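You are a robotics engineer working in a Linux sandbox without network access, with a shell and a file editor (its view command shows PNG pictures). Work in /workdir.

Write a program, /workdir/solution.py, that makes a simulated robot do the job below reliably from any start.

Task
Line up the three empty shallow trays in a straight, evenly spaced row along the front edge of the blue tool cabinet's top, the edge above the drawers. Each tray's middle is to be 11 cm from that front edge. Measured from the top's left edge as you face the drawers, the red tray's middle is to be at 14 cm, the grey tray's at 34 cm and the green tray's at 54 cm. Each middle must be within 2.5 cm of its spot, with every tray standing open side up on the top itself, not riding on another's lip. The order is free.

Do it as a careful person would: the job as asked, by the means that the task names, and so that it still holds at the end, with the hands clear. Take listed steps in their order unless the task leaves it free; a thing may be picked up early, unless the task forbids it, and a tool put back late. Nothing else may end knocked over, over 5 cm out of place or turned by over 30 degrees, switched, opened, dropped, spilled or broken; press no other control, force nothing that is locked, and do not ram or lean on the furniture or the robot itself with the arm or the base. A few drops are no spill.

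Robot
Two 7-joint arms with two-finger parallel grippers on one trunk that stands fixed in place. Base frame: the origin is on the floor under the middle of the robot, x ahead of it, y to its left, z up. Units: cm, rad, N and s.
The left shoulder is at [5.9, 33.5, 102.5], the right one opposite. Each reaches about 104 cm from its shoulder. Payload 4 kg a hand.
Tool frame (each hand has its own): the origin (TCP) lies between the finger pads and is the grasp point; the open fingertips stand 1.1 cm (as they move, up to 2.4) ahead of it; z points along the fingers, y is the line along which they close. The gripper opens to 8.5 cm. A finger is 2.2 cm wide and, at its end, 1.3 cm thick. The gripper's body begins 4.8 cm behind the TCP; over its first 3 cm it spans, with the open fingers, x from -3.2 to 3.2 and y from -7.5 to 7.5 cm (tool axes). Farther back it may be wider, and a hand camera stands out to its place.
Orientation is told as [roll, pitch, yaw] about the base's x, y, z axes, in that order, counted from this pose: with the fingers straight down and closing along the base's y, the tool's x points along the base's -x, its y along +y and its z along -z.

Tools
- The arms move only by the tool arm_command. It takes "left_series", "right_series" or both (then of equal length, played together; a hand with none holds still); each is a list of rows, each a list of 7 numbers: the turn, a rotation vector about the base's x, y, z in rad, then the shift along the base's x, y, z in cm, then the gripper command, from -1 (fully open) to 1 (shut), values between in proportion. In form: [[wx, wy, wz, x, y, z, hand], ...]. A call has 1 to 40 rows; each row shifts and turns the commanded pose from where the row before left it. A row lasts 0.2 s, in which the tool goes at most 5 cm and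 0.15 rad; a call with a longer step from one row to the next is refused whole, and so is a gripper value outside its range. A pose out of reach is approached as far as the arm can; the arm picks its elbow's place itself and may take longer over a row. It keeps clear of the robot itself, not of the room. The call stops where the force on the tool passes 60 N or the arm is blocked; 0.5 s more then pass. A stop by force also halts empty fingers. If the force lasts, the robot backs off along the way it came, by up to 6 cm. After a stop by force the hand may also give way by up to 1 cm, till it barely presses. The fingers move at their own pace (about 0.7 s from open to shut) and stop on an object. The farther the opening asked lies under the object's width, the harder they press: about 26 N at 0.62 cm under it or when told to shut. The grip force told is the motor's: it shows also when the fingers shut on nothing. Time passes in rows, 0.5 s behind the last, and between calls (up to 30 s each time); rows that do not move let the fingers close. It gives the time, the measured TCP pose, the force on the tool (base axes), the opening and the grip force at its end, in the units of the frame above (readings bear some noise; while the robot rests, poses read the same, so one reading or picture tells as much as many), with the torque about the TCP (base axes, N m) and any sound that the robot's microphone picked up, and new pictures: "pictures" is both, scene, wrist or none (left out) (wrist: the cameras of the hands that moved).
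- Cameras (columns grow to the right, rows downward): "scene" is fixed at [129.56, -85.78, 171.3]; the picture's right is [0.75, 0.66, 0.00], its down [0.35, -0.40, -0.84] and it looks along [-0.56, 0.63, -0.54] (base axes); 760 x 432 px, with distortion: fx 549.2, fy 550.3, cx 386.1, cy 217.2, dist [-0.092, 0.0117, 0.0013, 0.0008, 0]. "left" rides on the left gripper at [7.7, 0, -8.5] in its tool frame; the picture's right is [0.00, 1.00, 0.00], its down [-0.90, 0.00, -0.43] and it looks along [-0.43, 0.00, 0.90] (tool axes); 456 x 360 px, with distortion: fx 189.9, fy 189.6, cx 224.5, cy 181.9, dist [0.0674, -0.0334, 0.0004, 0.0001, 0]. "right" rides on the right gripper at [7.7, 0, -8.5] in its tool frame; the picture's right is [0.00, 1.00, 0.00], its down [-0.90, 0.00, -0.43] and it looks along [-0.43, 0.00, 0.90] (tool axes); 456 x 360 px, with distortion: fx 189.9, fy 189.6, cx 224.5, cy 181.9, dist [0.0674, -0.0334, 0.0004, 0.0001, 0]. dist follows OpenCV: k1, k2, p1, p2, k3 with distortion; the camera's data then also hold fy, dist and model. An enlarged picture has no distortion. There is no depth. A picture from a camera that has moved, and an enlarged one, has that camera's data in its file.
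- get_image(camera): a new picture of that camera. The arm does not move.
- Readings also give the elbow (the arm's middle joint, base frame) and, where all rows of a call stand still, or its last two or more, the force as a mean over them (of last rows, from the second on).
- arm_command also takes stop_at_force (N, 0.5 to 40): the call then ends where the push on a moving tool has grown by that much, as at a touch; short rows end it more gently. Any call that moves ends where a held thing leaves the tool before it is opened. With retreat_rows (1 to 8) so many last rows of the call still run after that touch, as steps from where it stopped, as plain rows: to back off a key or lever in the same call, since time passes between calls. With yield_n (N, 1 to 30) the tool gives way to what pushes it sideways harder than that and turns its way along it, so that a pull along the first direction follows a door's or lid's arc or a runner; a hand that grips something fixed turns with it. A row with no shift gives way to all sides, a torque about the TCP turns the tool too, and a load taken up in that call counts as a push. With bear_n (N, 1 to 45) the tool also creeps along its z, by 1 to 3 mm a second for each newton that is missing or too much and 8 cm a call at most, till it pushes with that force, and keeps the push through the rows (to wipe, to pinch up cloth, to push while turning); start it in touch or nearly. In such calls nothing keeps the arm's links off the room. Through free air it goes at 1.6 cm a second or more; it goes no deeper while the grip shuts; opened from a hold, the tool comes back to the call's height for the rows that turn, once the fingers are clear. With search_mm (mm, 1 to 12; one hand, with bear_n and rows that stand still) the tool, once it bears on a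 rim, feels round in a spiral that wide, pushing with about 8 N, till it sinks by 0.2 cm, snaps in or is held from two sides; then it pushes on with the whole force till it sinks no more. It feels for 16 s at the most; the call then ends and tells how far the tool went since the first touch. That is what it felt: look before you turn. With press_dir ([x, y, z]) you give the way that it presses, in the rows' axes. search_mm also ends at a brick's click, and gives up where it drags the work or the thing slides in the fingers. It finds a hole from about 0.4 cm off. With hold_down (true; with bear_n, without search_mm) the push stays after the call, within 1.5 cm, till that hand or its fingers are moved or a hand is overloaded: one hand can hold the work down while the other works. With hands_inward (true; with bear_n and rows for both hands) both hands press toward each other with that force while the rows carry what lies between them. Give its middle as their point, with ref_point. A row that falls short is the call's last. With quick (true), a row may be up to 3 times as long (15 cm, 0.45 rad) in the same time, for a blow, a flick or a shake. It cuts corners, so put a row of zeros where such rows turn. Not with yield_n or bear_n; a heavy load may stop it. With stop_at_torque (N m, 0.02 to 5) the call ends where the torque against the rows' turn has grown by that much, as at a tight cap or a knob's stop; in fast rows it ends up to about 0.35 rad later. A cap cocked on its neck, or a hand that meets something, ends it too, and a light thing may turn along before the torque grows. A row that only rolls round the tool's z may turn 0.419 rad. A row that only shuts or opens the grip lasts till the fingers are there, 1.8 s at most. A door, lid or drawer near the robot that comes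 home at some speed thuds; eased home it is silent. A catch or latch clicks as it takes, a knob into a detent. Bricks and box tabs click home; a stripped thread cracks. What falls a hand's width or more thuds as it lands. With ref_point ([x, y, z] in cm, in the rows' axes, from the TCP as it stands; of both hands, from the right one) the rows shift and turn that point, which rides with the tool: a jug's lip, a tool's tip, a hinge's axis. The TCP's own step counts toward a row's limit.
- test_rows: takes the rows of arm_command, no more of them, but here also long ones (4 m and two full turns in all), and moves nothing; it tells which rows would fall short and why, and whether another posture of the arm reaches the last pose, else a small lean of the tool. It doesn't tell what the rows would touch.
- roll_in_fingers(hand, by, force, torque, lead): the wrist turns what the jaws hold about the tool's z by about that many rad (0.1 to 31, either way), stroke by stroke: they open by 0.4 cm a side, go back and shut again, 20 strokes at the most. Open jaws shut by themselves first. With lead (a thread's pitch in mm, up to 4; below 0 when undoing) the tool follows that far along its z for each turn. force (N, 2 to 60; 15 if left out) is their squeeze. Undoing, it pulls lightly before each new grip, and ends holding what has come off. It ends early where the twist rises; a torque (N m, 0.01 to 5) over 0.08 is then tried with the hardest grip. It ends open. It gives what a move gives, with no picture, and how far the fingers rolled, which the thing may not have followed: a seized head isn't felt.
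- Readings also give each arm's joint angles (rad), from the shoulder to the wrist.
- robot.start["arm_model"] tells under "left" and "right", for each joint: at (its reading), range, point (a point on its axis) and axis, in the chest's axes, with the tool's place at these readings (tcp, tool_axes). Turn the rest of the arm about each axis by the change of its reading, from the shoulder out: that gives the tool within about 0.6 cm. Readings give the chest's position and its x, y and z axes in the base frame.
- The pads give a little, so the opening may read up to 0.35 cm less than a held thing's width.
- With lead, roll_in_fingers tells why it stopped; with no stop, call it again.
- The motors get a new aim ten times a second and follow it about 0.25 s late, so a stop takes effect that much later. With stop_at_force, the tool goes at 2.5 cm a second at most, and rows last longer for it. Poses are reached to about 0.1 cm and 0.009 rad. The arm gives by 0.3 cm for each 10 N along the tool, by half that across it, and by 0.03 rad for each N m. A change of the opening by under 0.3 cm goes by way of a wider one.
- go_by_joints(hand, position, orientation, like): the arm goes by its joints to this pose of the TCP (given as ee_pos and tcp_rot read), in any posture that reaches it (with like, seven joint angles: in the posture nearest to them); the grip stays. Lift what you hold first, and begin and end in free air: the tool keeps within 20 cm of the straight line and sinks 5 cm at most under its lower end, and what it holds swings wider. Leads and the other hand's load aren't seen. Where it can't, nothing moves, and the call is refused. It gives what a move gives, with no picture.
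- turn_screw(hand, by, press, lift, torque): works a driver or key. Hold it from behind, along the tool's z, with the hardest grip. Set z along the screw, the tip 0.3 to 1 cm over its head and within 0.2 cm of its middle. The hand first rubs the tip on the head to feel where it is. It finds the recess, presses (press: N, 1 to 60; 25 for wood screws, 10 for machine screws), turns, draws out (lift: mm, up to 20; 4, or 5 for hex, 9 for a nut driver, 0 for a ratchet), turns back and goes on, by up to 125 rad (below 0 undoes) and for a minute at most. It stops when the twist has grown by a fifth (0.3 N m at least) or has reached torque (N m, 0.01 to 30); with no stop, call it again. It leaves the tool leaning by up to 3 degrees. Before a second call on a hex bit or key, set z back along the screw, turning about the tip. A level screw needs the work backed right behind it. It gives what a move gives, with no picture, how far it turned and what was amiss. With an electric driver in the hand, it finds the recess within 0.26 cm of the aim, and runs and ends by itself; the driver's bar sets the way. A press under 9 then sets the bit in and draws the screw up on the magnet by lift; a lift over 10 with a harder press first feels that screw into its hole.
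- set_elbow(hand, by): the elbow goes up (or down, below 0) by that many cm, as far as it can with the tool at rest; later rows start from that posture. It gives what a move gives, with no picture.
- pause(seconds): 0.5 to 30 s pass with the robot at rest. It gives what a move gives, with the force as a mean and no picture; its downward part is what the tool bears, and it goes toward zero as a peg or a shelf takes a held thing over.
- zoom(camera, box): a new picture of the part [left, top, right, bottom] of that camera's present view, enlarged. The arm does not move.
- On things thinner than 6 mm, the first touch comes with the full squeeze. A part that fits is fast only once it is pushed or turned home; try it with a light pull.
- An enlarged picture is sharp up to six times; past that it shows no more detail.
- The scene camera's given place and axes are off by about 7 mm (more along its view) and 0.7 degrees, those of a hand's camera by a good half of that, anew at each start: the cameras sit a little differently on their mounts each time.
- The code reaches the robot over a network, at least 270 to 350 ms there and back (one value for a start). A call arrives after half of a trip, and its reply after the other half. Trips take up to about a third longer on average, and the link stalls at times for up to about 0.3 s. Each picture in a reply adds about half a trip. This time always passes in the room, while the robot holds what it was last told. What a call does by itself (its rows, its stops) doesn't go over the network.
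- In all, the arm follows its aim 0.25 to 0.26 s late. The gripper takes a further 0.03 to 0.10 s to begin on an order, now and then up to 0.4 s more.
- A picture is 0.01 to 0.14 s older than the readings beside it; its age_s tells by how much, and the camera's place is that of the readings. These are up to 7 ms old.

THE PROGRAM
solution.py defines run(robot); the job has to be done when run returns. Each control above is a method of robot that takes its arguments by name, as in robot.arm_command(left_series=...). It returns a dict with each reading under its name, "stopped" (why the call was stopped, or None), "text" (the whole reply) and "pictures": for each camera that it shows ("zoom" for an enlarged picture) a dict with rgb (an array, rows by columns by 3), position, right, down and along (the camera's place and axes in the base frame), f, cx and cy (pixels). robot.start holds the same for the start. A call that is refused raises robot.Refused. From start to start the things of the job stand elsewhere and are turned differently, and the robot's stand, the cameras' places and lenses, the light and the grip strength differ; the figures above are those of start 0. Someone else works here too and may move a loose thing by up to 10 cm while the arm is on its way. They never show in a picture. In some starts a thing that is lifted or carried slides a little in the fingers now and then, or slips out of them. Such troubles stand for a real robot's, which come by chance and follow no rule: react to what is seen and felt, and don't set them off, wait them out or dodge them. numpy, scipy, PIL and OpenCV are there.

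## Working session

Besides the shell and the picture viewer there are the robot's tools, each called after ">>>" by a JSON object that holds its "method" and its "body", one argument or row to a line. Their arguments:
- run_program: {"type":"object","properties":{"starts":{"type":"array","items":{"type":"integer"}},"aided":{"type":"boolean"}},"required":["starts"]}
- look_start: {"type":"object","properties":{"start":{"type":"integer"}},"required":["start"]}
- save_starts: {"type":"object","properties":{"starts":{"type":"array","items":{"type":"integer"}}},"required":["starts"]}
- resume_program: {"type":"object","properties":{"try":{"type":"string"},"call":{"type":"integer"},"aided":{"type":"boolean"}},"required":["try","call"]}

Start 0 reads:
time_s: 0.0
left_ee_pos: [41.83, 19.08, 114.79]
left_tcp_rot: [0.0, 0.0, 0.0]
left_force: [-1.2, 0.3, 0.2]
left_wrist_torque: [0.0, -0.02, -0.03]
left_width: 8.52
left_grasp_force: 0.0
left_joint angles: [-0.204, 0.239, -0.766, 1.326, 0.166, 1.641, 2.608]
left_elbow: [15.33, 35.53, 143.55]
right_ee_pos: [40.94, -20.93, 117.07]
right_tcp_rot: [0.0, 0.0, 0.0]
right_force: [-0.6, 0.3, 0.4]
right_wrist_torque: [0.03, 0.02, -0.01]
right_width: 8.53
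right_grasp_force: 0.1
right_joint angles: [-0.344, 0.223, -0.89, 1.29, 0.175, 1.707, 2.632]
right_elbow: [13.95, -36.93, 143.73]
chest position: [0.02, -0.0, 102.47]
chest axes: [[1.0, 0.0, 0.0], [0.0, 1.0, 0.0], [0.0, 0.0, 1.0]]
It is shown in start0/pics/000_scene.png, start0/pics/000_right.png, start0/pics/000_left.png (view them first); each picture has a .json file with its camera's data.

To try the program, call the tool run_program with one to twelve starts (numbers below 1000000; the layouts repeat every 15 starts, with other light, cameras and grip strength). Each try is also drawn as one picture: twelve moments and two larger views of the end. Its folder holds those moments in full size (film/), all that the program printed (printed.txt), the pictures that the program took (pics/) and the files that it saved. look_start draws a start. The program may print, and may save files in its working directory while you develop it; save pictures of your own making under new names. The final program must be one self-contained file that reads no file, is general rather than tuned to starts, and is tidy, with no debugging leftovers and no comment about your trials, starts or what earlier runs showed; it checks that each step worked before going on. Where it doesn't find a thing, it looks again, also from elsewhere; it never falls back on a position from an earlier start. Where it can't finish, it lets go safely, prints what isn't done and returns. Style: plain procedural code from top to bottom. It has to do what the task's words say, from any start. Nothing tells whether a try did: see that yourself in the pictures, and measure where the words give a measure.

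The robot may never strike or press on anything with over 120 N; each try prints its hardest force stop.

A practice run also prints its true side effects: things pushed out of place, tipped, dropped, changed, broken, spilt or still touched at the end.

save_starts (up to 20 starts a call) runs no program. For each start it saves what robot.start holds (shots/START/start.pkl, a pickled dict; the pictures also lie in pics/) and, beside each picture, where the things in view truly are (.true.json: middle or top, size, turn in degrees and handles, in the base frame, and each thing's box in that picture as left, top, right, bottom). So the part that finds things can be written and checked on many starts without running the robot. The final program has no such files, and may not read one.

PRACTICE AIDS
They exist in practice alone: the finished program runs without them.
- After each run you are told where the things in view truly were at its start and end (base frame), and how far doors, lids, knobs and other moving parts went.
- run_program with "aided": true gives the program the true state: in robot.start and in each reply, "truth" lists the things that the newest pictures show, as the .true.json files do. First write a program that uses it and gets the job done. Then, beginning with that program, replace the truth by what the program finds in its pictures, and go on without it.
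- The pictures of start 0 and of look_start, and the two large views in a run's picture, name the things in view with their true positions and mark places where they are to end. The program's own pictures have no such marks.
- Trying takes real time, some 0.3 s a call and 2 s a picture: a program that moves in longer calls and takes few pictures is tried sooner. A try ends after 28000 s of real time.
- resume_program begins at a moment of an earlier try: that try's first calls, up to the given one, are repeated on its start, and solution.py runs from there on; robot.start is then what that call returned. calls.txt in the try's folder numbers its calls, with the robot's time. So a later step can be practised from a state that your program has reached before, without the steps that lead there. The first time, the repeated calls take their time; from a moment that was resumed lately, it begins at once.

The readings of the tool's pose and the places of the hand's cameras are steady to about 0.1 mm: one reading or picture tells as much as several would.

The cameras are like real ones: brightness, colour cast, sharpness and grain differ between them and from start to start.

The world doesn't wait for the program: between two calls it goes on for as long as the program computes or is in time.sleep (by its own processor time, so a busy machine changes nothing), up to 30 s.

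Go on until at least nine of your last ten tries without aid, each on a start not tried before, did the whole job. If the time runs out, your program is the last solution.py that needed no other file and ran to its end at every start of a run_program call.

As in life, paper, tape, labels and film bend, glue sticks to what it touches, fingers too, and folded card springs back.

```bash
cd /workdir; ls -laR . | head -50; cat start0/pics/*.json; nproc; python3 -V
```

```text
.:
total 16
drwxr-xr-x  4 agent agent 4096 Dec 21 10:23 .
drwxr-xr-x 22 root  root  4096 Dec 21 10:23 ..
drwxr-xr-x  2 agent agent 4096 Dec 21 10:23 pics
drwxr-xr-x  3 agent agent 4096 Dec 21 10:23 start0

./pics:
total 8
drwxr-xr-x 2 agent agent 4096 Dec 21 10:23 .
drwxr-xr-x 4 agent agent 4096 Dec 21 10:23 ..

./start0:
total 12
drwxr-xr-x 3 agent agent 4096 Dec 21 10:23 .
drwxr-xr-x 4 agent agent 4096 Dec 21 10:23 ..
drwxr-xr-x 2 agent agent 4096 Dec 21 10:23 pics

./start0/pics:
total 828
drwxr-xr-x 2 agent agent   4096 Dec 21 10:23 .
drwxr-xr-x 3 agent agent   4096 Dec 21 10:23 ..
-rw-r--r-- 1 agent agent    268 Jan  1  1970 000_left.json
-rw-r--r-- 1 agent agent 212691 Jan  1  1970 000_left.png
-rw-r--r-- 1 agent agent    272 Jan  1  1970 000_right.json
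-rw-r--r-- 1 agent agent 221126 Jan  1  1970 000_right.png
-rw-r--r-- 1 agent agent    273 Jan  1  1970 000_scene.json
-rw-r--r-- 1 agent agent 392472 Jan  1  1970 000_scene.png
{"position": [34.14, 19.1, 123.3], "right": [0.0004, 1.0, -0.0007], "down": [0.9022, -0.0, 0.4312], "along": [0.4312, -0.0008, -0.9022], "f": 189.9, "cx": 224.5, "cy": 181.9, "fy": 189.6, "dist": [0.0674, -0.0334, 0.0004, 0.0001, 0], "model": "radial", "age_s": 0.034}{"position": [33.16, -20.99, 125.57], "right": [0.0007, 1.0, -0.0001], "down": [0.902, -0.0006, 0.4316], "along": [0.4316, -0.0004, -0.902], "f": 189.9, "cx": 224.5, "cy": 181.9, "fy": 189.6, "dist": [0.0674, -0.0334, 0.0004, 0.0001, 0], "model": "radial", "age_s": 0.022}{"position": [129.56, -85.78, 171.3], "right": [0.7518, 0.6594, 0.0], "down": [0.3534, -0.4029, -0.8443], "along": [-0.5567, 0.6347, -0.5359], "f": 549.2, "cx": 386.1, "cy": 217.2, "fy": 550.3, "dist": [-0.092, 0.0117, 0.0013, 0.0008, 0], "model": "radial", "age_s": 0.028}2
Python 3.13.15
```

View /workdir/start0/pics/000_scene.png

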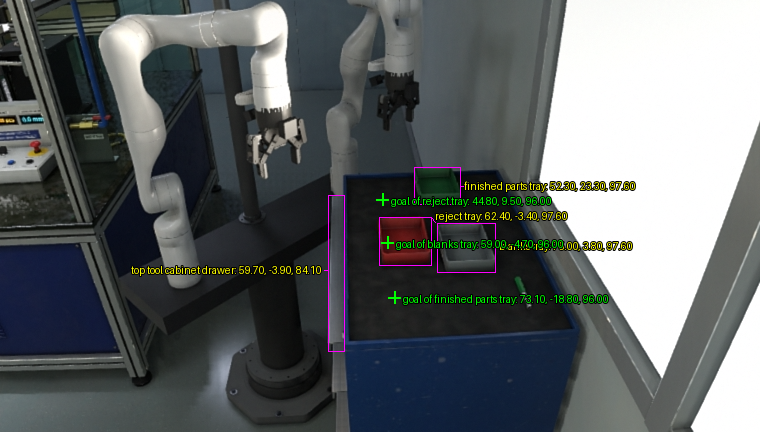

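View /workdir/start0/pics/000_right.png

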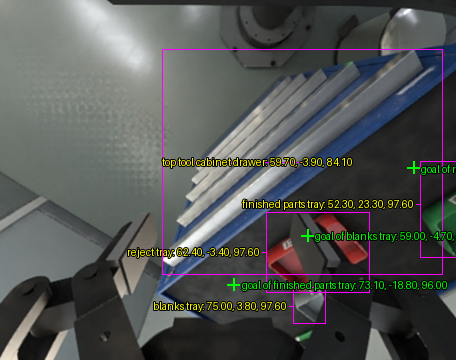

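View /workdir/start0/pics/000_left.png

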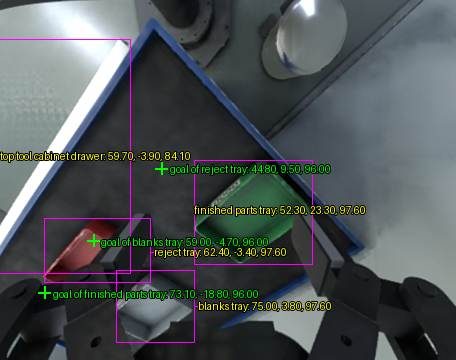

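>>> {"method": "save_starts", "body": {
  "starts": [0,1,2,3,4,5,6,7,8,9,10,11,12,13,14]
}}

```text
shots/0: start.pkl, pics/000_scene.true.json, pics/000_right.true.json, pics/000_left.true.json
shots/1: start.pkl, pics/000_scene.true.json, pics/000_right.true.json, pics/000_left.true.json
shots/2: start.pkl, pics/000_scene.true.json, pics/000_right.true.json, pics/000_left.true.json
shots/3: start.pkl, pics/000_scene.true.json, pics/000_right.true.json, pics/000_left.true.json
shots/4: start.pkl, pics/000_scene.true.json, pics/000_right.true.json, pics/000_left.true.json
shots/5: start.pkl, pics/000_scene.true.json, pics/000_right.true.json, pics/000_left.true.json
shots/6: start.pkl, pics/000_scene.true.json, pics/000_right.true.json, pics/000_left.true.json
shots/7: start.pkl, pics/000_scene.true.json, pics/000_right.true.json, pics/000_left.true.json
shots/8: start.pkl, pics/000_scene.true.json, pics/000_right.true.json, pics/000_left.true.json
shots/9: start.pkl, pics/000_scene.true.json, pics/000_right.true.json, pics/000_left.true.json
shots/10: start.pkl, pics/000_scene.true.json, pics/000_right.true.json, pics/000_left.true.json
shots/11: start.pkl, pics/000_scene.true.json, pics/000_right.true.json, pics/000_left.true.json
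shots/12: start.pkl, pics/000_scene.true.json, pics/000_right.true.json, pics/000_left.true.json
shots/13: start.pkl, pics/000_scene.true.json, pics/000_right.true.json, pics/000_left.true.json
shots/14: start.pkl, pics/000_scene.true.json, pics/000_right.true.json, pics/000_left.true.json
```

```bash
cd /workdir; ls -R shots/0; cat shots/0/pics/000_scene.true.json; echo; python3 -c "
import pickle
d=pickle.load(open('shots/0/start.pkl','rb'))
for k,v in d.items():
    if k=='pictures':
        for c,p in v.items(): print(c,{a:(b if a!='rgb' else b.shape) for a,b in p.items()})
    else: print(k,repr(v))
"
python3 -c "
from PIL import Image
for g in range(3):
    im=Image.new('RGB',(760*2,432*3))
    for i in range(6):
        s=g*6+i
        if s<15: im.paste(Image.open(f'shots/{s}/pics/000_scene.png'),((i%2)*760,(i//2)*432))
    im.save(f'/tmp/m{g}.png')
"
```

```text
shots/0:
pics
start.pkl

shots/0/pics:
000_left.json
000_left.png
000_left.true.json
000_right.json
000_right.png
000_right.true.json
000_scene.json
000_scene.png
000_scene.true.json
{"time_s": 0.0, "things": [{"name": "reject tray", "centre": [62.4, -3.4, 97.6], "size": [15.0, 11.0, 3.2], "yaw": -45.0, "tilt": 0, "foot_top_z": [96.0, 99.2], "box": [379, 217, 431, 265]}, {"name": "tool cabinet top", "top": [67.5, 3.8, 96.0], "size": [65.6, 43.6], "yaw": -45.0}, {"name": "blanks tray", "centre": [75.0, 3.8, 97.6], "size": [15.0, 11.0, 3.2], "yaw": -45.0, "tilt": 0, "foot_top_z": [96.0, 99.2], "box": [437, 223, 495, 272]}, {"name": "finished parts tray", "centre": [52.3, 23.3, 97.6], "size": [15.0, 11.0, 3.2], "yaw": -45.0, "tilt": 0, "foot_top_z": [96.0, 99.2], "box": [414, 167, 460, 204]}, {"name": "top tool cabinet drawer", "centre": [59.7, -3.9, 84.1], "handles": [[48.9, -14.7, 91.2]], "moves": "slides",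 "axis": [-0.71, -0.71, 0.0], "now": 0.0, "shut_open": [0.0, 37.5], "box": [328, 195, 344, 351]}]}
stopped None
text 'time_s: 0.0\nleft_ee_pos: [41.83, 19.08, 114.79]\nleft_tcp_rot: [0.0, 0.0, 0.0]\nleft_force: [-1.2, 0.3, 0.2]\nleft_wrist_torque: [0.0, -0.02, -0.03]\nleft_width: 8.52\nleft_grasp_force: 0.0\nleft_joint angles: [-0.204, 0.239, -0.766, 1.326, 0.166, 1.641, 2.608]\nleft_elbow: [15.33, 35.53, 143.55]\nright_ee_pos: [40.94, -20.93, 117.07]\nright_tcp_rot: [0.0, 0.0, 0.0]\nright_force: [-0.6, 0.3, 0.4]\nright_wrist_torque: [0.03, 0.02, -0.01]\nright_width: 8.53\nright_grasp_force: 0.1\nright_joint angles: [-0.344, 0.223, -0.89, 1.29, 0.175, 1.707, 2.632]\nright_elbow: [13.95, -36.93, 143.73]\nchest position: [0.02, -0.0, 102.47]\nchest axes: [[1.0, 0.0, 0.0], [0.0, 1.0, 0.0], [0.0, 0.0, 1.0]]'
time_s 0.0
left_ee_pos [41.83, 19.08, 114.79]
left_tcp_rot [0.0, 0.0, 0.0]
left_force [-1.2, 0.3, 0.2]
left_wrist_torque [0.0, -0.02, -0.03]
left_width 8.52
left_grasp_force 0.0
left_joint angles [-0.204, 0.239, -0.766, 1.326, 0.166, 1.641, 2.608]
left_elbow [15.33, 35.53, 143.55]
right_ee_pos [40.94, -20.93, 117.07]
right_tcp_rot [0.0, 0.0, 0.0]
right_force [-0.6, 0.3, 0.4]
right_wrist_torque [0.03, 0.02, -0.01]
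right_width 8.53
right_grasp_force 0.1
right_joint angles [-0.344, 0.223, -0.89, 1.29, 0.175, 1.707, 2.632]
right_elbow [13.95, -36.93, 143.73]
chest position [0.02, -0.0, 102.47]
chest axes [[1.0, 0.0, 0.0], [0.0, 1.0, 0.0], [0.0, 0.0, 1.0]]
scene {'position': array([129.56, -85.78, 171.3 ]), 'right': array([0.7518, 0.6594, 0.    ]), 'down': array([ 0.3534, -0.4029, -0.8443]), 'along': array([-0.5567,  0.6347, -0.5359]), 'f': 549.2, 'cx': 386.1, 'cy': 217.2, 'fy': 550.3, 'dist': array([-0.092 ,  0.0117,  0.0013,  0.0008,  0.    ]), 'model': 'radial', 'age_s': 0.028, 'rgb': (432, 760, 3)}
right {'position': array([ 33.16, -20.99, 125.57]), 'right': array([ 7.e-04,  1.e+00, -1.e-04]), 'down': array([ 9.020e-01, -6.000e-04,  4.316e-01]), 'along': array([ 4.316e-01, -4.000e-04, -9.020e-01]), 'f': 189.9, 'cx': 224.5, 'cy': 181.9, 'fy': 189.6, 'dist': array([ 0.0674, -0.0334,  0.0004,  0.0001,  0.    ]), 'model': 'radial', 'age_s': 0.022, 'rgb': (360, 456, 3)}
left {'position': array([ 34.14,  19.1 , 123.3 ]), 'right': array([ 4.e-04,  1.e+00, -7.e-04]), 'down': array([ 0.9022, -0.    ,  0.4312]), 'along': array([ 4.312e-01, -8.000e-04, -9.022e-01]), 'f': 189.9, 'cx': 224.5, 'cy': 181.9, 'fy': 189.6, 'dist': array([ 0.0674, -0.0334,  0.0004,  0.0001,  0.    ]), 'model': 'radial', 'age_s': 0.034, 'rgb': (360, 456, 3)}
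arm_model {'left': {'at': [-0.20473, 0.23911, -0.76568, 1.32628, 0.16528, 1.64026, 2.60665], 'range': [[-3.05433, 3.05433], [-2.19911, 2.19911], [-3.05433, 3.05433], [0.03491, 2.53073], [-3.05433, 3.05433], [-2.04204, 2.04204], [-3.05433, 3.05433]], 'point': [[6.0, 33.0, -12.84], [5.89, 33.53, 0.0], [10.64, 35.16, 20.44], [15.19, 35.64, 40.98], [32.75, 24.5, 42.54], [41.84, 19.1, 43.27], [41.83, 19.09, 26.53]], 'axis': [[0.0, 0.0, -1.0], [-0.2034, 0.9791, 0.0], [0.2319, 0.0482, 0.9716], [0.5126, 0.8428, -0.1641], [0.8583, -0.5084, 0.0695], [0.5097, 0.8604, 0.0], [0.0001, 0.0, -1.0]], 'slides': [False, False, False, False, False, False, False], 'tcp': [41.83, 19.09, 12.32], 'tool_axes': [[-1.0, -0.0001, -0.0001], [-0.0001, 1.0, 0.0], [0.0001, 0.0, -1.0]]}, 'right': {'at': [-0.34383, 0.22375, -0.88994, 1.28927, 0.17488, 1.70693, 2.63196], 'range': [[-3.05433, 3.05433], [-2.19911, 2.19911], [-3.05433, 3.05433], [0.03491, 2.53073], [-3.05433, 3.05433], [-2.04204, 2.04204], [-3.05433, 3.05433]], 'point': [[6.0, -33.0, -12.84], [5.82, -33.51, 0.0], [10.0, -35.68, 20.51], [14.07, -36.71, 41.14], [31.78, -26.1, 44.1], [40.93, -20.97, 45.54], [40.93, -20.94, 28.8]], 'axis': [[0.0, 0.0, 1.0], [0.3371, 0.9415, 0.0], [-0.2089, 0.0748, -0.9751], [-0.5011, 0.848, 0.1724], [-0.8648, -0.4832, -0.1367], [-0.4878, 0.8729, 0.0], [-0.0008, -0.0005, 1.0]], 'slides': [False, False, False, False, False, False, False], 'tcp': [40.95, -20.94, 14.59], 'tool_axes': [[-1.0, 0.0001, -0.0008], [0.0001, 1.0, 0.0005], [0.0008, 0.0005, -1.0]]}}
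```

View /tmp/m0.png

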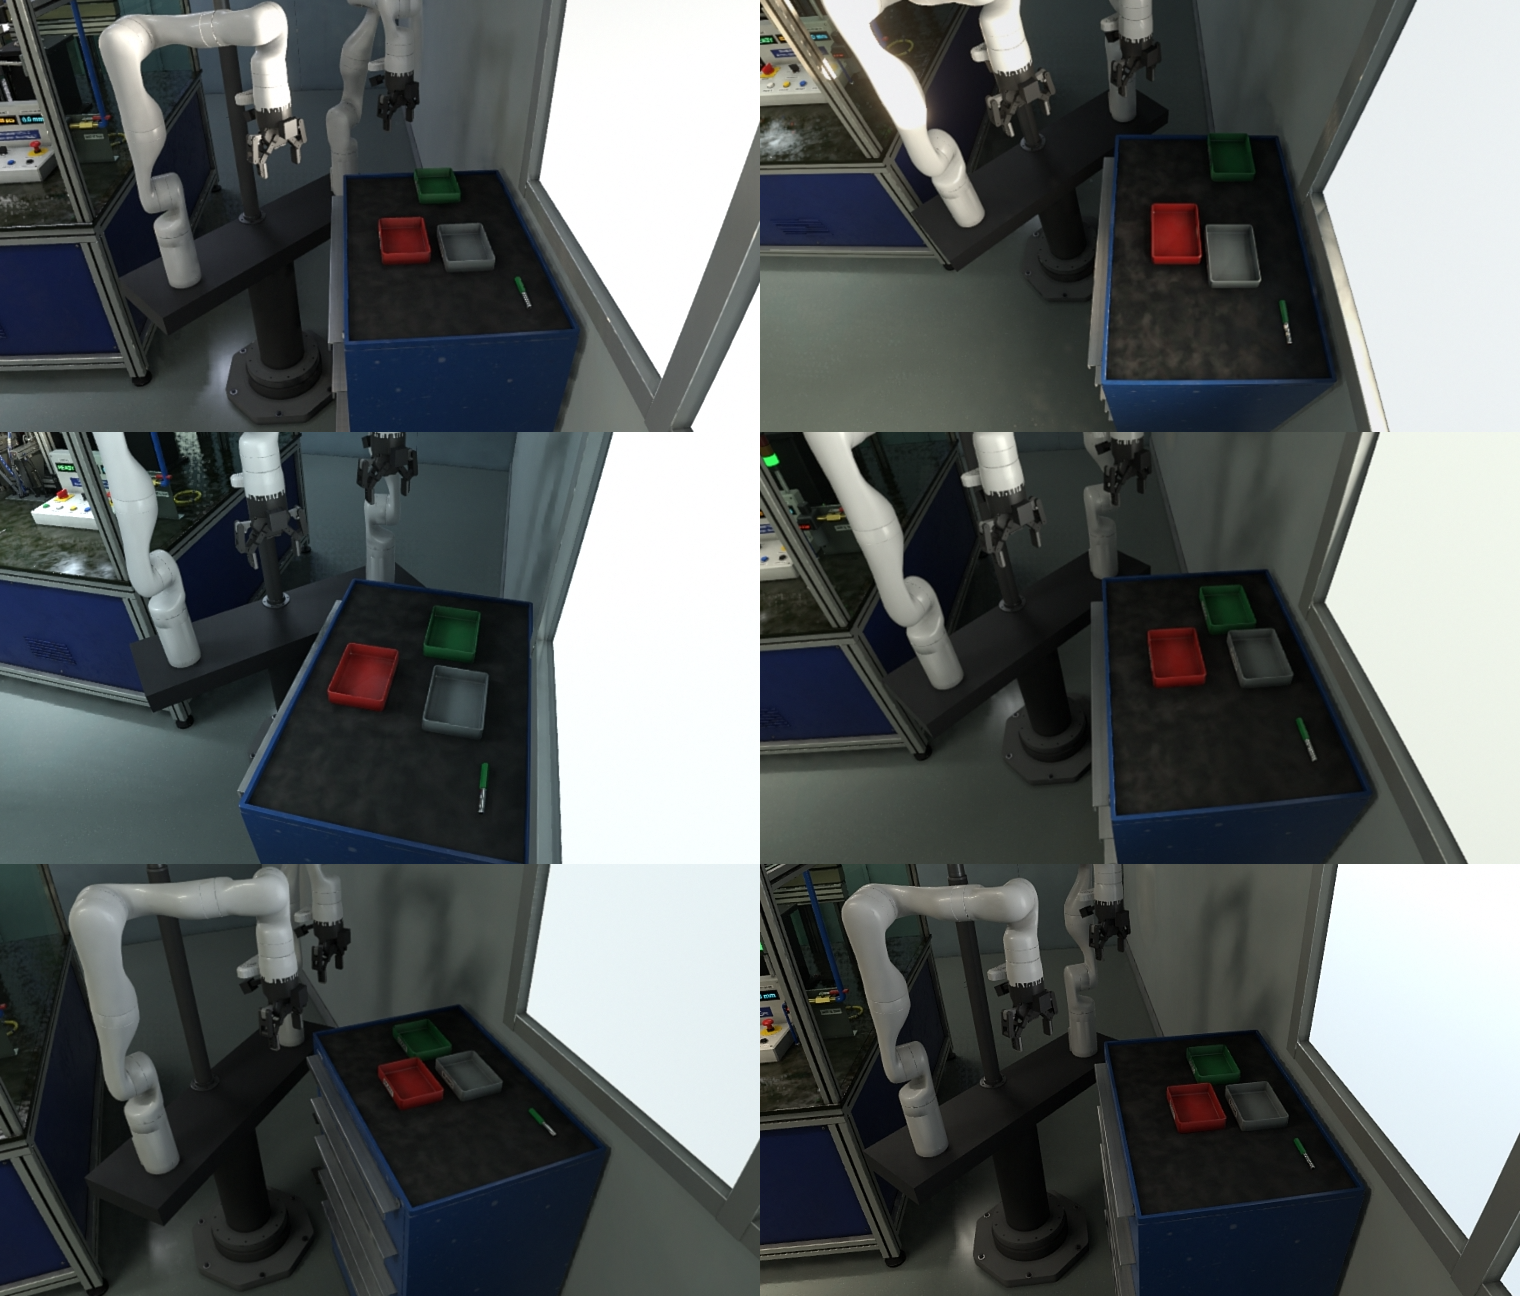

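View /tmp/m1.png

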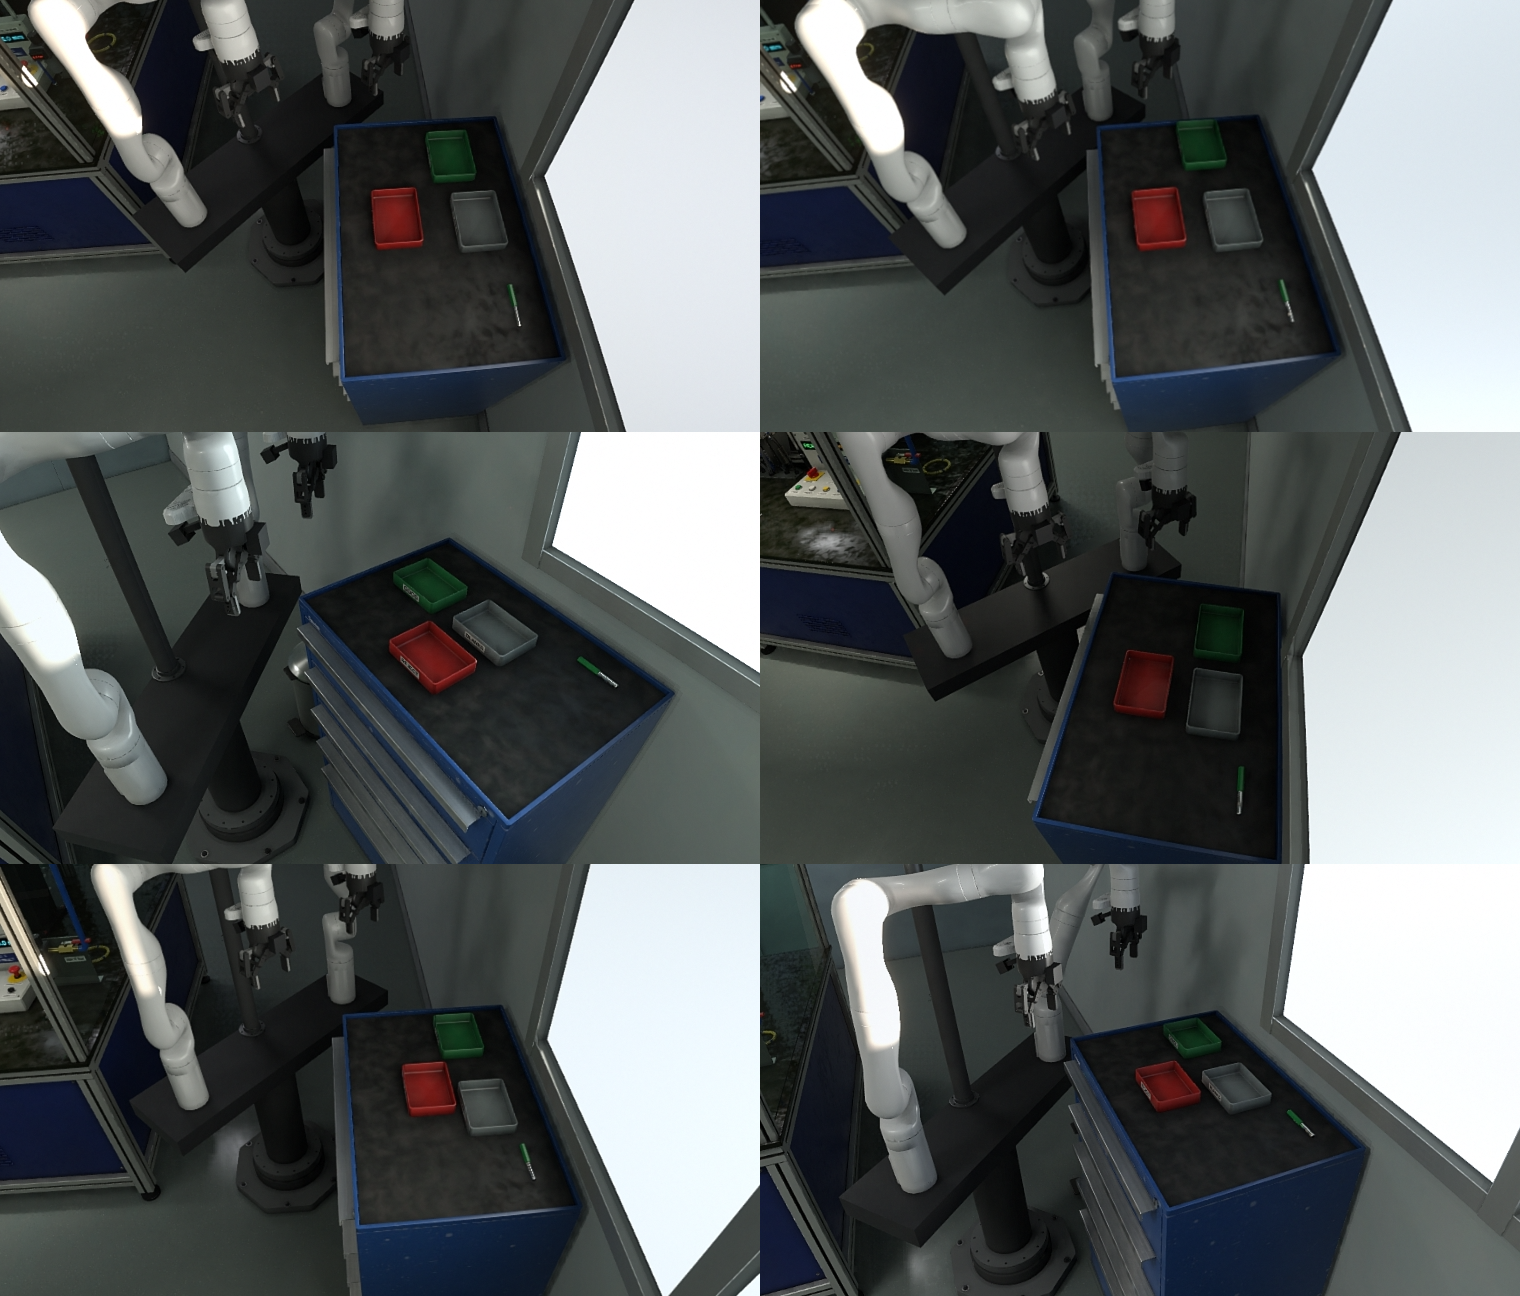

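View /tmp/m2.png

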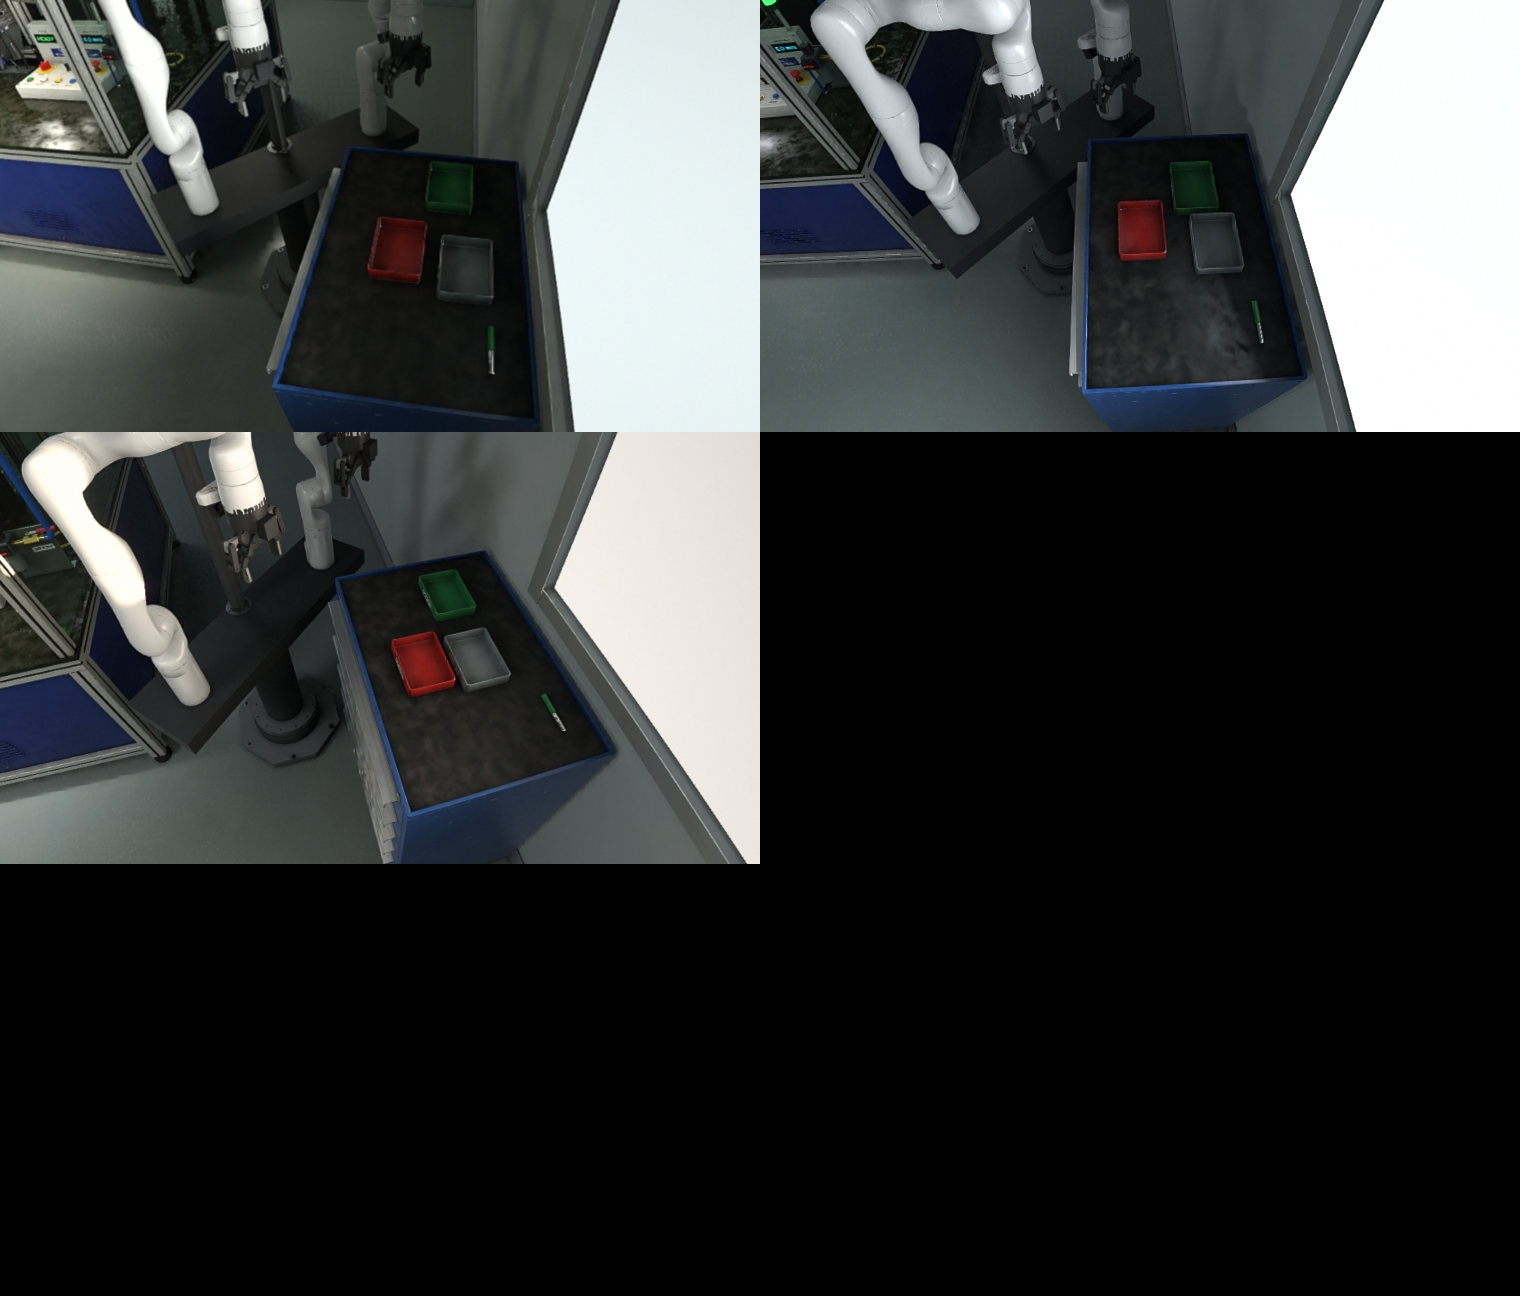

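```bash
cd /workdir; cat > /tmp/t.py <<'E'
import json,pickle,numpy as np
for s in range(15):
    T={t['name']:t for t in json.load(open(f'shots/{s}/pics/000_scene.true.json'))['things']}
    d=pickle.load(open(f'shots/{s}/start.pkl','rb'))
    c=T['tool cabinet top'];a=np.radians(c['yaw']);u=np.array([np.cos(a),np.sin(a)]);v=np.array([-u[1],u[0]])
    print(s,c['top'],c['size'],c['yaw'],'chest',d['chest position'],'L',d['left_ee_pos'],d['left_tcp_rot'],'R',d['right_ee_pos'], 'cam',d['pictures']['scene']['position'],d['pictures']['scene']['f'],d['pictures']['left']['f'])
    for n,t in T.items():
        if 'tray' in n:
            p=np.array(t['centre'][:2])-c['top'][:2]
            print('    ',n,np.round([p@u+32.8,p@v+21.8],1),t['size'],round(t['yaw']-c['yaw'],1),t['foot_top_z'])
        elif n not in('tool cabinet top','top tool cabinet drawer'): print(n,t)
E
python3 /tmp/t.py
```

```text
0 [67.5, 3.8, 96.0] [65.6, 43.6] -45.0 chest [0.02, -0.0, 102.47] L [41.83, 19.08, 114.79] [0.0, 0.0, 0.0] R [40.94, -20.93, 117.07] cam [129.56 -85.78 171.3 ] 549.2 189.9
     reject tray [34.3 13.1] [15.0, 11.0, 3.2] 0.0 [96.0, 99.2]
     blanks tray [38.1 27.1] [15.0, 11.0, 3.2] 0.0 [96.0, 99.2]
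     finished parts tray [ 8.3 24.8] [15.0, 11.0, 3.2] 0.0 [96.0, 99.2]
1 [71.0, 0.3, 96.0] [65.6, 43.6] -45.0 chest [-0.01, 0.01, 102.48] L [35.7, 11.83, 114.81] [0.0, 0.0, 0.0] R [33.07, -17.9, 120.4] cam [100.48 -49.07 181.68] 435.7 189.9
     reject tray [32.5 14.2] [15.0, 11.0, 3.2] 0.0 [96.0, 99.2]
     blanks tray [38.5 26.7] [15.0, 11.0, 3.2] 0.0 [96.0, 99.2]
     finished parts tray [ 7.8 29.9] [15.0, 11.0, 3.2] 0.0 [96.0, 99.2]
2 [67.5, 3.8, 96.0] [65.6, 43.6] -45.0 chest [0.01, -0.02, 102.46] L [32.79, 18.46, 120.29] [0.0, 0.0, 0.0] R [35.96, -11.04, 114.79] cam [121.79 -37.39 165.14] 481.8 189.9
     reject tray [33.9 11.1] [15.0, 11.0, 3.2] 0.0 [96.0, 99.2]
     blanks tray [36.5 30.1] [15.0, 11.0, 3.2] 0.0 [96.0, 99.2]
     finished parts tray [16.4 26.9] [15.0, 11.0, 3.2] 0.0 [96.0, 99.2]
3 [71.0, 0.3, 96.0] [65.6, 43.6] -45.0 chest [0.0, 0.0, 102.48] L [33.88, 16.4, 118.61] [0.0, 0.0, 0.0] R [33.43, -17.28, 119.28] cam [104.52 -60.5  169.31] 453.0 189.9
     reject tray [30.7 14.4] [15.0, 11.0, 3.2] 0.0 [96.0, 99.2]
     blanks tray [32.7 32.7] [15.0, 11.0, 3.2] 0.0 [96.0, 99.2]
     finished parts tray [15.7 29.2] [15.0, 11.0, 3.2] 0.0 [96.0, 99.2]
4 [71.0, 0.3, 96.0] [65.6, 43.6] -45.0 chest [0.01, -0.0, 102.48] L [35.79, 11.57, 114.8] [0.0, 0.0, 0.0] R [41.58, -19.61, 114.79] cam [ 100.68 -103.    175.72] 549.2 189.9
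     reject tray [30.7 14.4] [15.0, 11.0, 3.2] 0.0 [96.0, 99.2]
     blanks tray [33.2 28.9] [15.0, 11.0, 3.2] 0.0 [96.0, 99.2]
     finished parts tray [14.4 24.9] [15.0, 11.0, 3.2] 0.0 [96.0, 99.2]
5 [74.5, 3.8, 96.0] [65.6, 43.6] -45.0 chest [-0.01, 0.0, 102.47] L [33.44, 17.22, 121.79] [0.0, 0.0, 0.0] R [41.21, -20.41, 114.8] cam [125.83 -92.44 173.64] 549.2 189.9
     reject tray [35.1 17.1] [15.0, 11.0, 3.2] 0.0 [96.0, 99.2]
     blanks tray [36.8 31.4] [15.0, 11.0, 3.2] 0.0 [96.0, 99.2]
     finished parts tray [17.2 26. ] [15.0, 11.0, 3.2] 0.0 [96.0, 99.2]
6 [71.0, 0.3, 96.0] [65.6, 43.6] -45.0 chest [-0.02, -0.0, 102.48] L [43.25, 15.63, 114.8] [0.0, 0.0, 0.0] R [34.63, -14.72, 122.89] cam [ 95.17 -45.83 184.88] 424.2 189.9
     reject tray [30.7 13.2] [15.0, 11.0, 3.2] 0.0 [96.0, 99.2]
     blanks tray [33.  32.5] [15.0, 11.0, 3.2] 0.0 [96.0, 99.2]
     finished parts tray [12.9 28.9] [15.0, 11.0, 3.2] 0.0 [96.0, 99.2]
7 [67.5, 3.8, 96.0] [65.6, 43.6] -45.0 chest [0.01, -0.01, 102.5] L [42.12, 18.47, 114.8] [0.0, 0.0, 0.0] R [36.21, -10.15, 114.81] cam [ 92.29 -45.03 181.61] 426.6 189.9
     reject tray [31.2 12. ] [15.0, 11.0, 3.2] 0.0 [96.0, 99.2]
     blanks tray [33.3 29.1] [15.0, 11.0, 3.2] 0.0 [96.0, 99.2]
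     finished parts tray [ 9.2 25.9] [15.0, 11.0, 3.2] 0.0 [96.0, 99.2]
8 [71.0, 0.3, 96.0] [65.6, 43.6] -45.0 chest [-0.01, 0.01, 102.47] L [35.08, 13.57, 118.42] [0.0, 0.0, 0.0] R [32.76, -18.43, 119.05] cam [ 65.51 -76.88 166.95] 487.9 189.9
     reject tray [32.2 11.7] [15.0, 11.0, 3.2] 0.0 [96.0, 99.2]
     blanks tray [34.  27.1] [15.0, 11.0, 3.2] 0.0 [96.0, 99.2]
     finished parts tray [13.3 26.2] [15.0, 11.0, 3.2] 0.0 [96.0, 99.2]
9 [67.5, 3.8, 96.0] [65.6, 43.6] -45.0 chest [-0.02, 0.0, 102.48] L [41.9, 18.92, 114.79] [0.0, 0.0, 0.0] R [36.26, -9.97, 118.2] cam [107.6  -33.17 179.98] 443.6 189.9
     reject tray [33.7 14.4] [15.0, 11.0, 3.2] 0.0 [96.0, 99.2]
     blanks tray [36.1 30.1] [15.0, 11.0, 3.2] 0.0 [96.0, 99.2]
     finished parts tray [16.1 29.6] [15.0, 11.0, 3.2] 0.0 [96.0, 99.2]
10 [74.5, -3.3, 96.0] [65.6, 43.6] -45.0 chest [-0.01, 0.01, 102.49] L [35.13, 13.44, 121.73] [0.0, 0.0, 0.0] R [33.57, -16.99, 121.07] cam [123.18 -81.94 193.53] 549.2 189.9
     reject tray [30.9 18.3] [15.0, 11.0, 3.2] 0.0 [96.0, 99.2]
     blanks tray [38.2 31.1] [15.0, 11.0, 3.2] 0.0 [96.0, 99.2]
     finished parts tray [12.  29.2] [15.0, 11.0, 3.2] 0.0 [96.0, 99.2]
11 [67.5, 3.8, 96.0] [65.6, 43.6] -45.0 chest [-0.01, -0.01, 102.46] L [39.55, 23.53, 117.66] [0.0, -0.002, 0.0] R [35.59, -12.16, 117.73] cam [  99.58 -100.74  172.87] 549.2 189.9
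     reject tray [30.7 14.4] [15.0, 11.0, 3.2] 0.0 [96.0, 99.2]
     blanks tray [37.6 29.3] [15.0, 11.0, 3.2] 0.0 [96.0, 99.2]
     finished parts tray [12.2 29.8] [15.0, 11.0, 3.2] 0.0 [96.0, 99.2]
12 [74.5, -3.3, 96.0] [65.6, 43.6] -45.0 chest [0.01, -0.0, 102.47] L [42.88, 16.59, 114.8] [0.0, 0.0, 0.0] R [33.83, -16.46, 118.46] cam [119.51 -46.49 173.42] 450.7 189.9
     reject tray [33.5 17. ] [15.0, 11.0, 3.2] 0.0 [96.0, 99.2]
     blanks tray [36.8 31.4] [15.0, 11.0, 3.2] 0.0 [96.0, 99.2]
     finished parts tray [12.3 27. ] [15.0, 11.0, 3.2] 0.0 [96.0, 99.2]
13 [67.5, -3.3, 96.0] [65.6, 43.6] -45.0 chest [-0.01, 0.01, 102.47] L [36.76, 8.03, 114.8] [0.0, 0.0, 0.0] R [34.8, -14.27, 118.07] cam [ 93.65 -45.99 183.54] 414.7 189.9
     reject tray [30.  12.5] [15.0, 11.0, 3.2] 0.0 [96.0, 99.2]
     blanks tray [34.4 29.9] [15.0, 11.0, 3.2] 0.0 [96.0, 99.2]
     finished parts tray [18.  26.5] [15.0, 11.0, 3.2] 0.0 [96.0, 99.2]
14 [71.0, 0.3, 96.0] [65.6, 43.6] -45.0 chest [-0.02, 0.0, 102.48] L [33.66, 16.75, 122.05] [0.0, 0.0, 0.0] R [33.04, -17.98, 122.82] cam [ 85.93 -62.13 177.71] 426.1 189.9
     reject tray [34.  12.5] [15.0, 11.0, 3.2] 0.0 [96.0, 99.2]
     blanks tray [36.2 25.3] [15.0, 11.0, 3.2] 0.0 [96.0, 99.2]
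     finished parts tray [14.3 26.2] [15.0, 11.0, 3.2] 0.0 [96.0, 99.2]
```

>>> {"method": "look_start", "body": {
  "start": 8
}}

```text
time_s: 0.0
left_ee_pos: [35.08, 13.57, 118.42]
left_tcp_rot: [0.0, 0.0, 0.0]
left_force: [0.4, 0.2, 0.5]
left_wrist_torque: [0.0, 0.0, 0.0]
left_width: 8.53
left_grasp_force: 0.0
left_joint angles: [0.471, 0.098, -0.131, 1.314, 0.012, 1.73, 2.541]
left_elbow: [9.48, 31.76, 144.48]
right_ee_pos: [32.76, -18.43, 119.05]
right_tcp_rot: [0.0, 0.0, 0.0]
right_force: [-0.1, 0.0, -0.8]
right_wrist_torque: [-0.02, -0.01, 0.0]
right_width: 8.52
right_grasp_force: 0.0
right_joint angles: [0.485, -0.01, -0.007, 1.408, 0.0, 1.745, 2.649]
right_elbow: [5.81, -33.85, 144.43]
chest position: [-0.01, 0.01, 102.47]
chest axes: [[1.0, 0.0, 0.0], [0.0, 1.0, 0.0], [0.0, 0.0, 1.0]]
pictures: runs/002_start8/pics/000_scene.png, runs/002_start8/pics/000_right.png, runs/002_start8/pics/000_left.png
```

View /workdir/runs/002_start8/pics/000_scene.png

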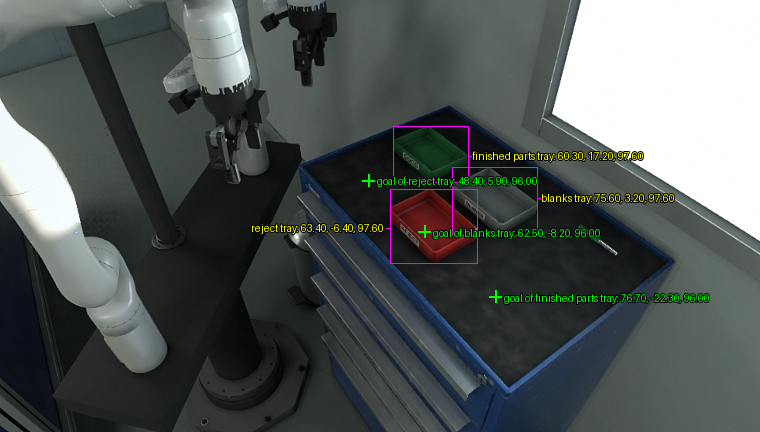

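```bash
cd /workdir; python3 -c "
from PIL import Image
im=Image.new('RGB',(456*4,360*4))
for i in range(8):
    s=[0,1,2,4,8,10,13,14][i]
    im.paste(Image.open(f'shots/{s}/pics/000_left.png'),((i%2)*912,(i//2)*360))
    im.paste(Image.open(f'shots/{s}/pics/000_right.png'),((i%2)*912+456,(i//2)*360))
im.save('/tmp/w.png')
Image.open('shots/8/pics/000_scene.png').crop((280,90,700,420)).resize((1260,990),Image.BICUBIC).save('/tmp/z.png')
"
```

```text
(no output)
```

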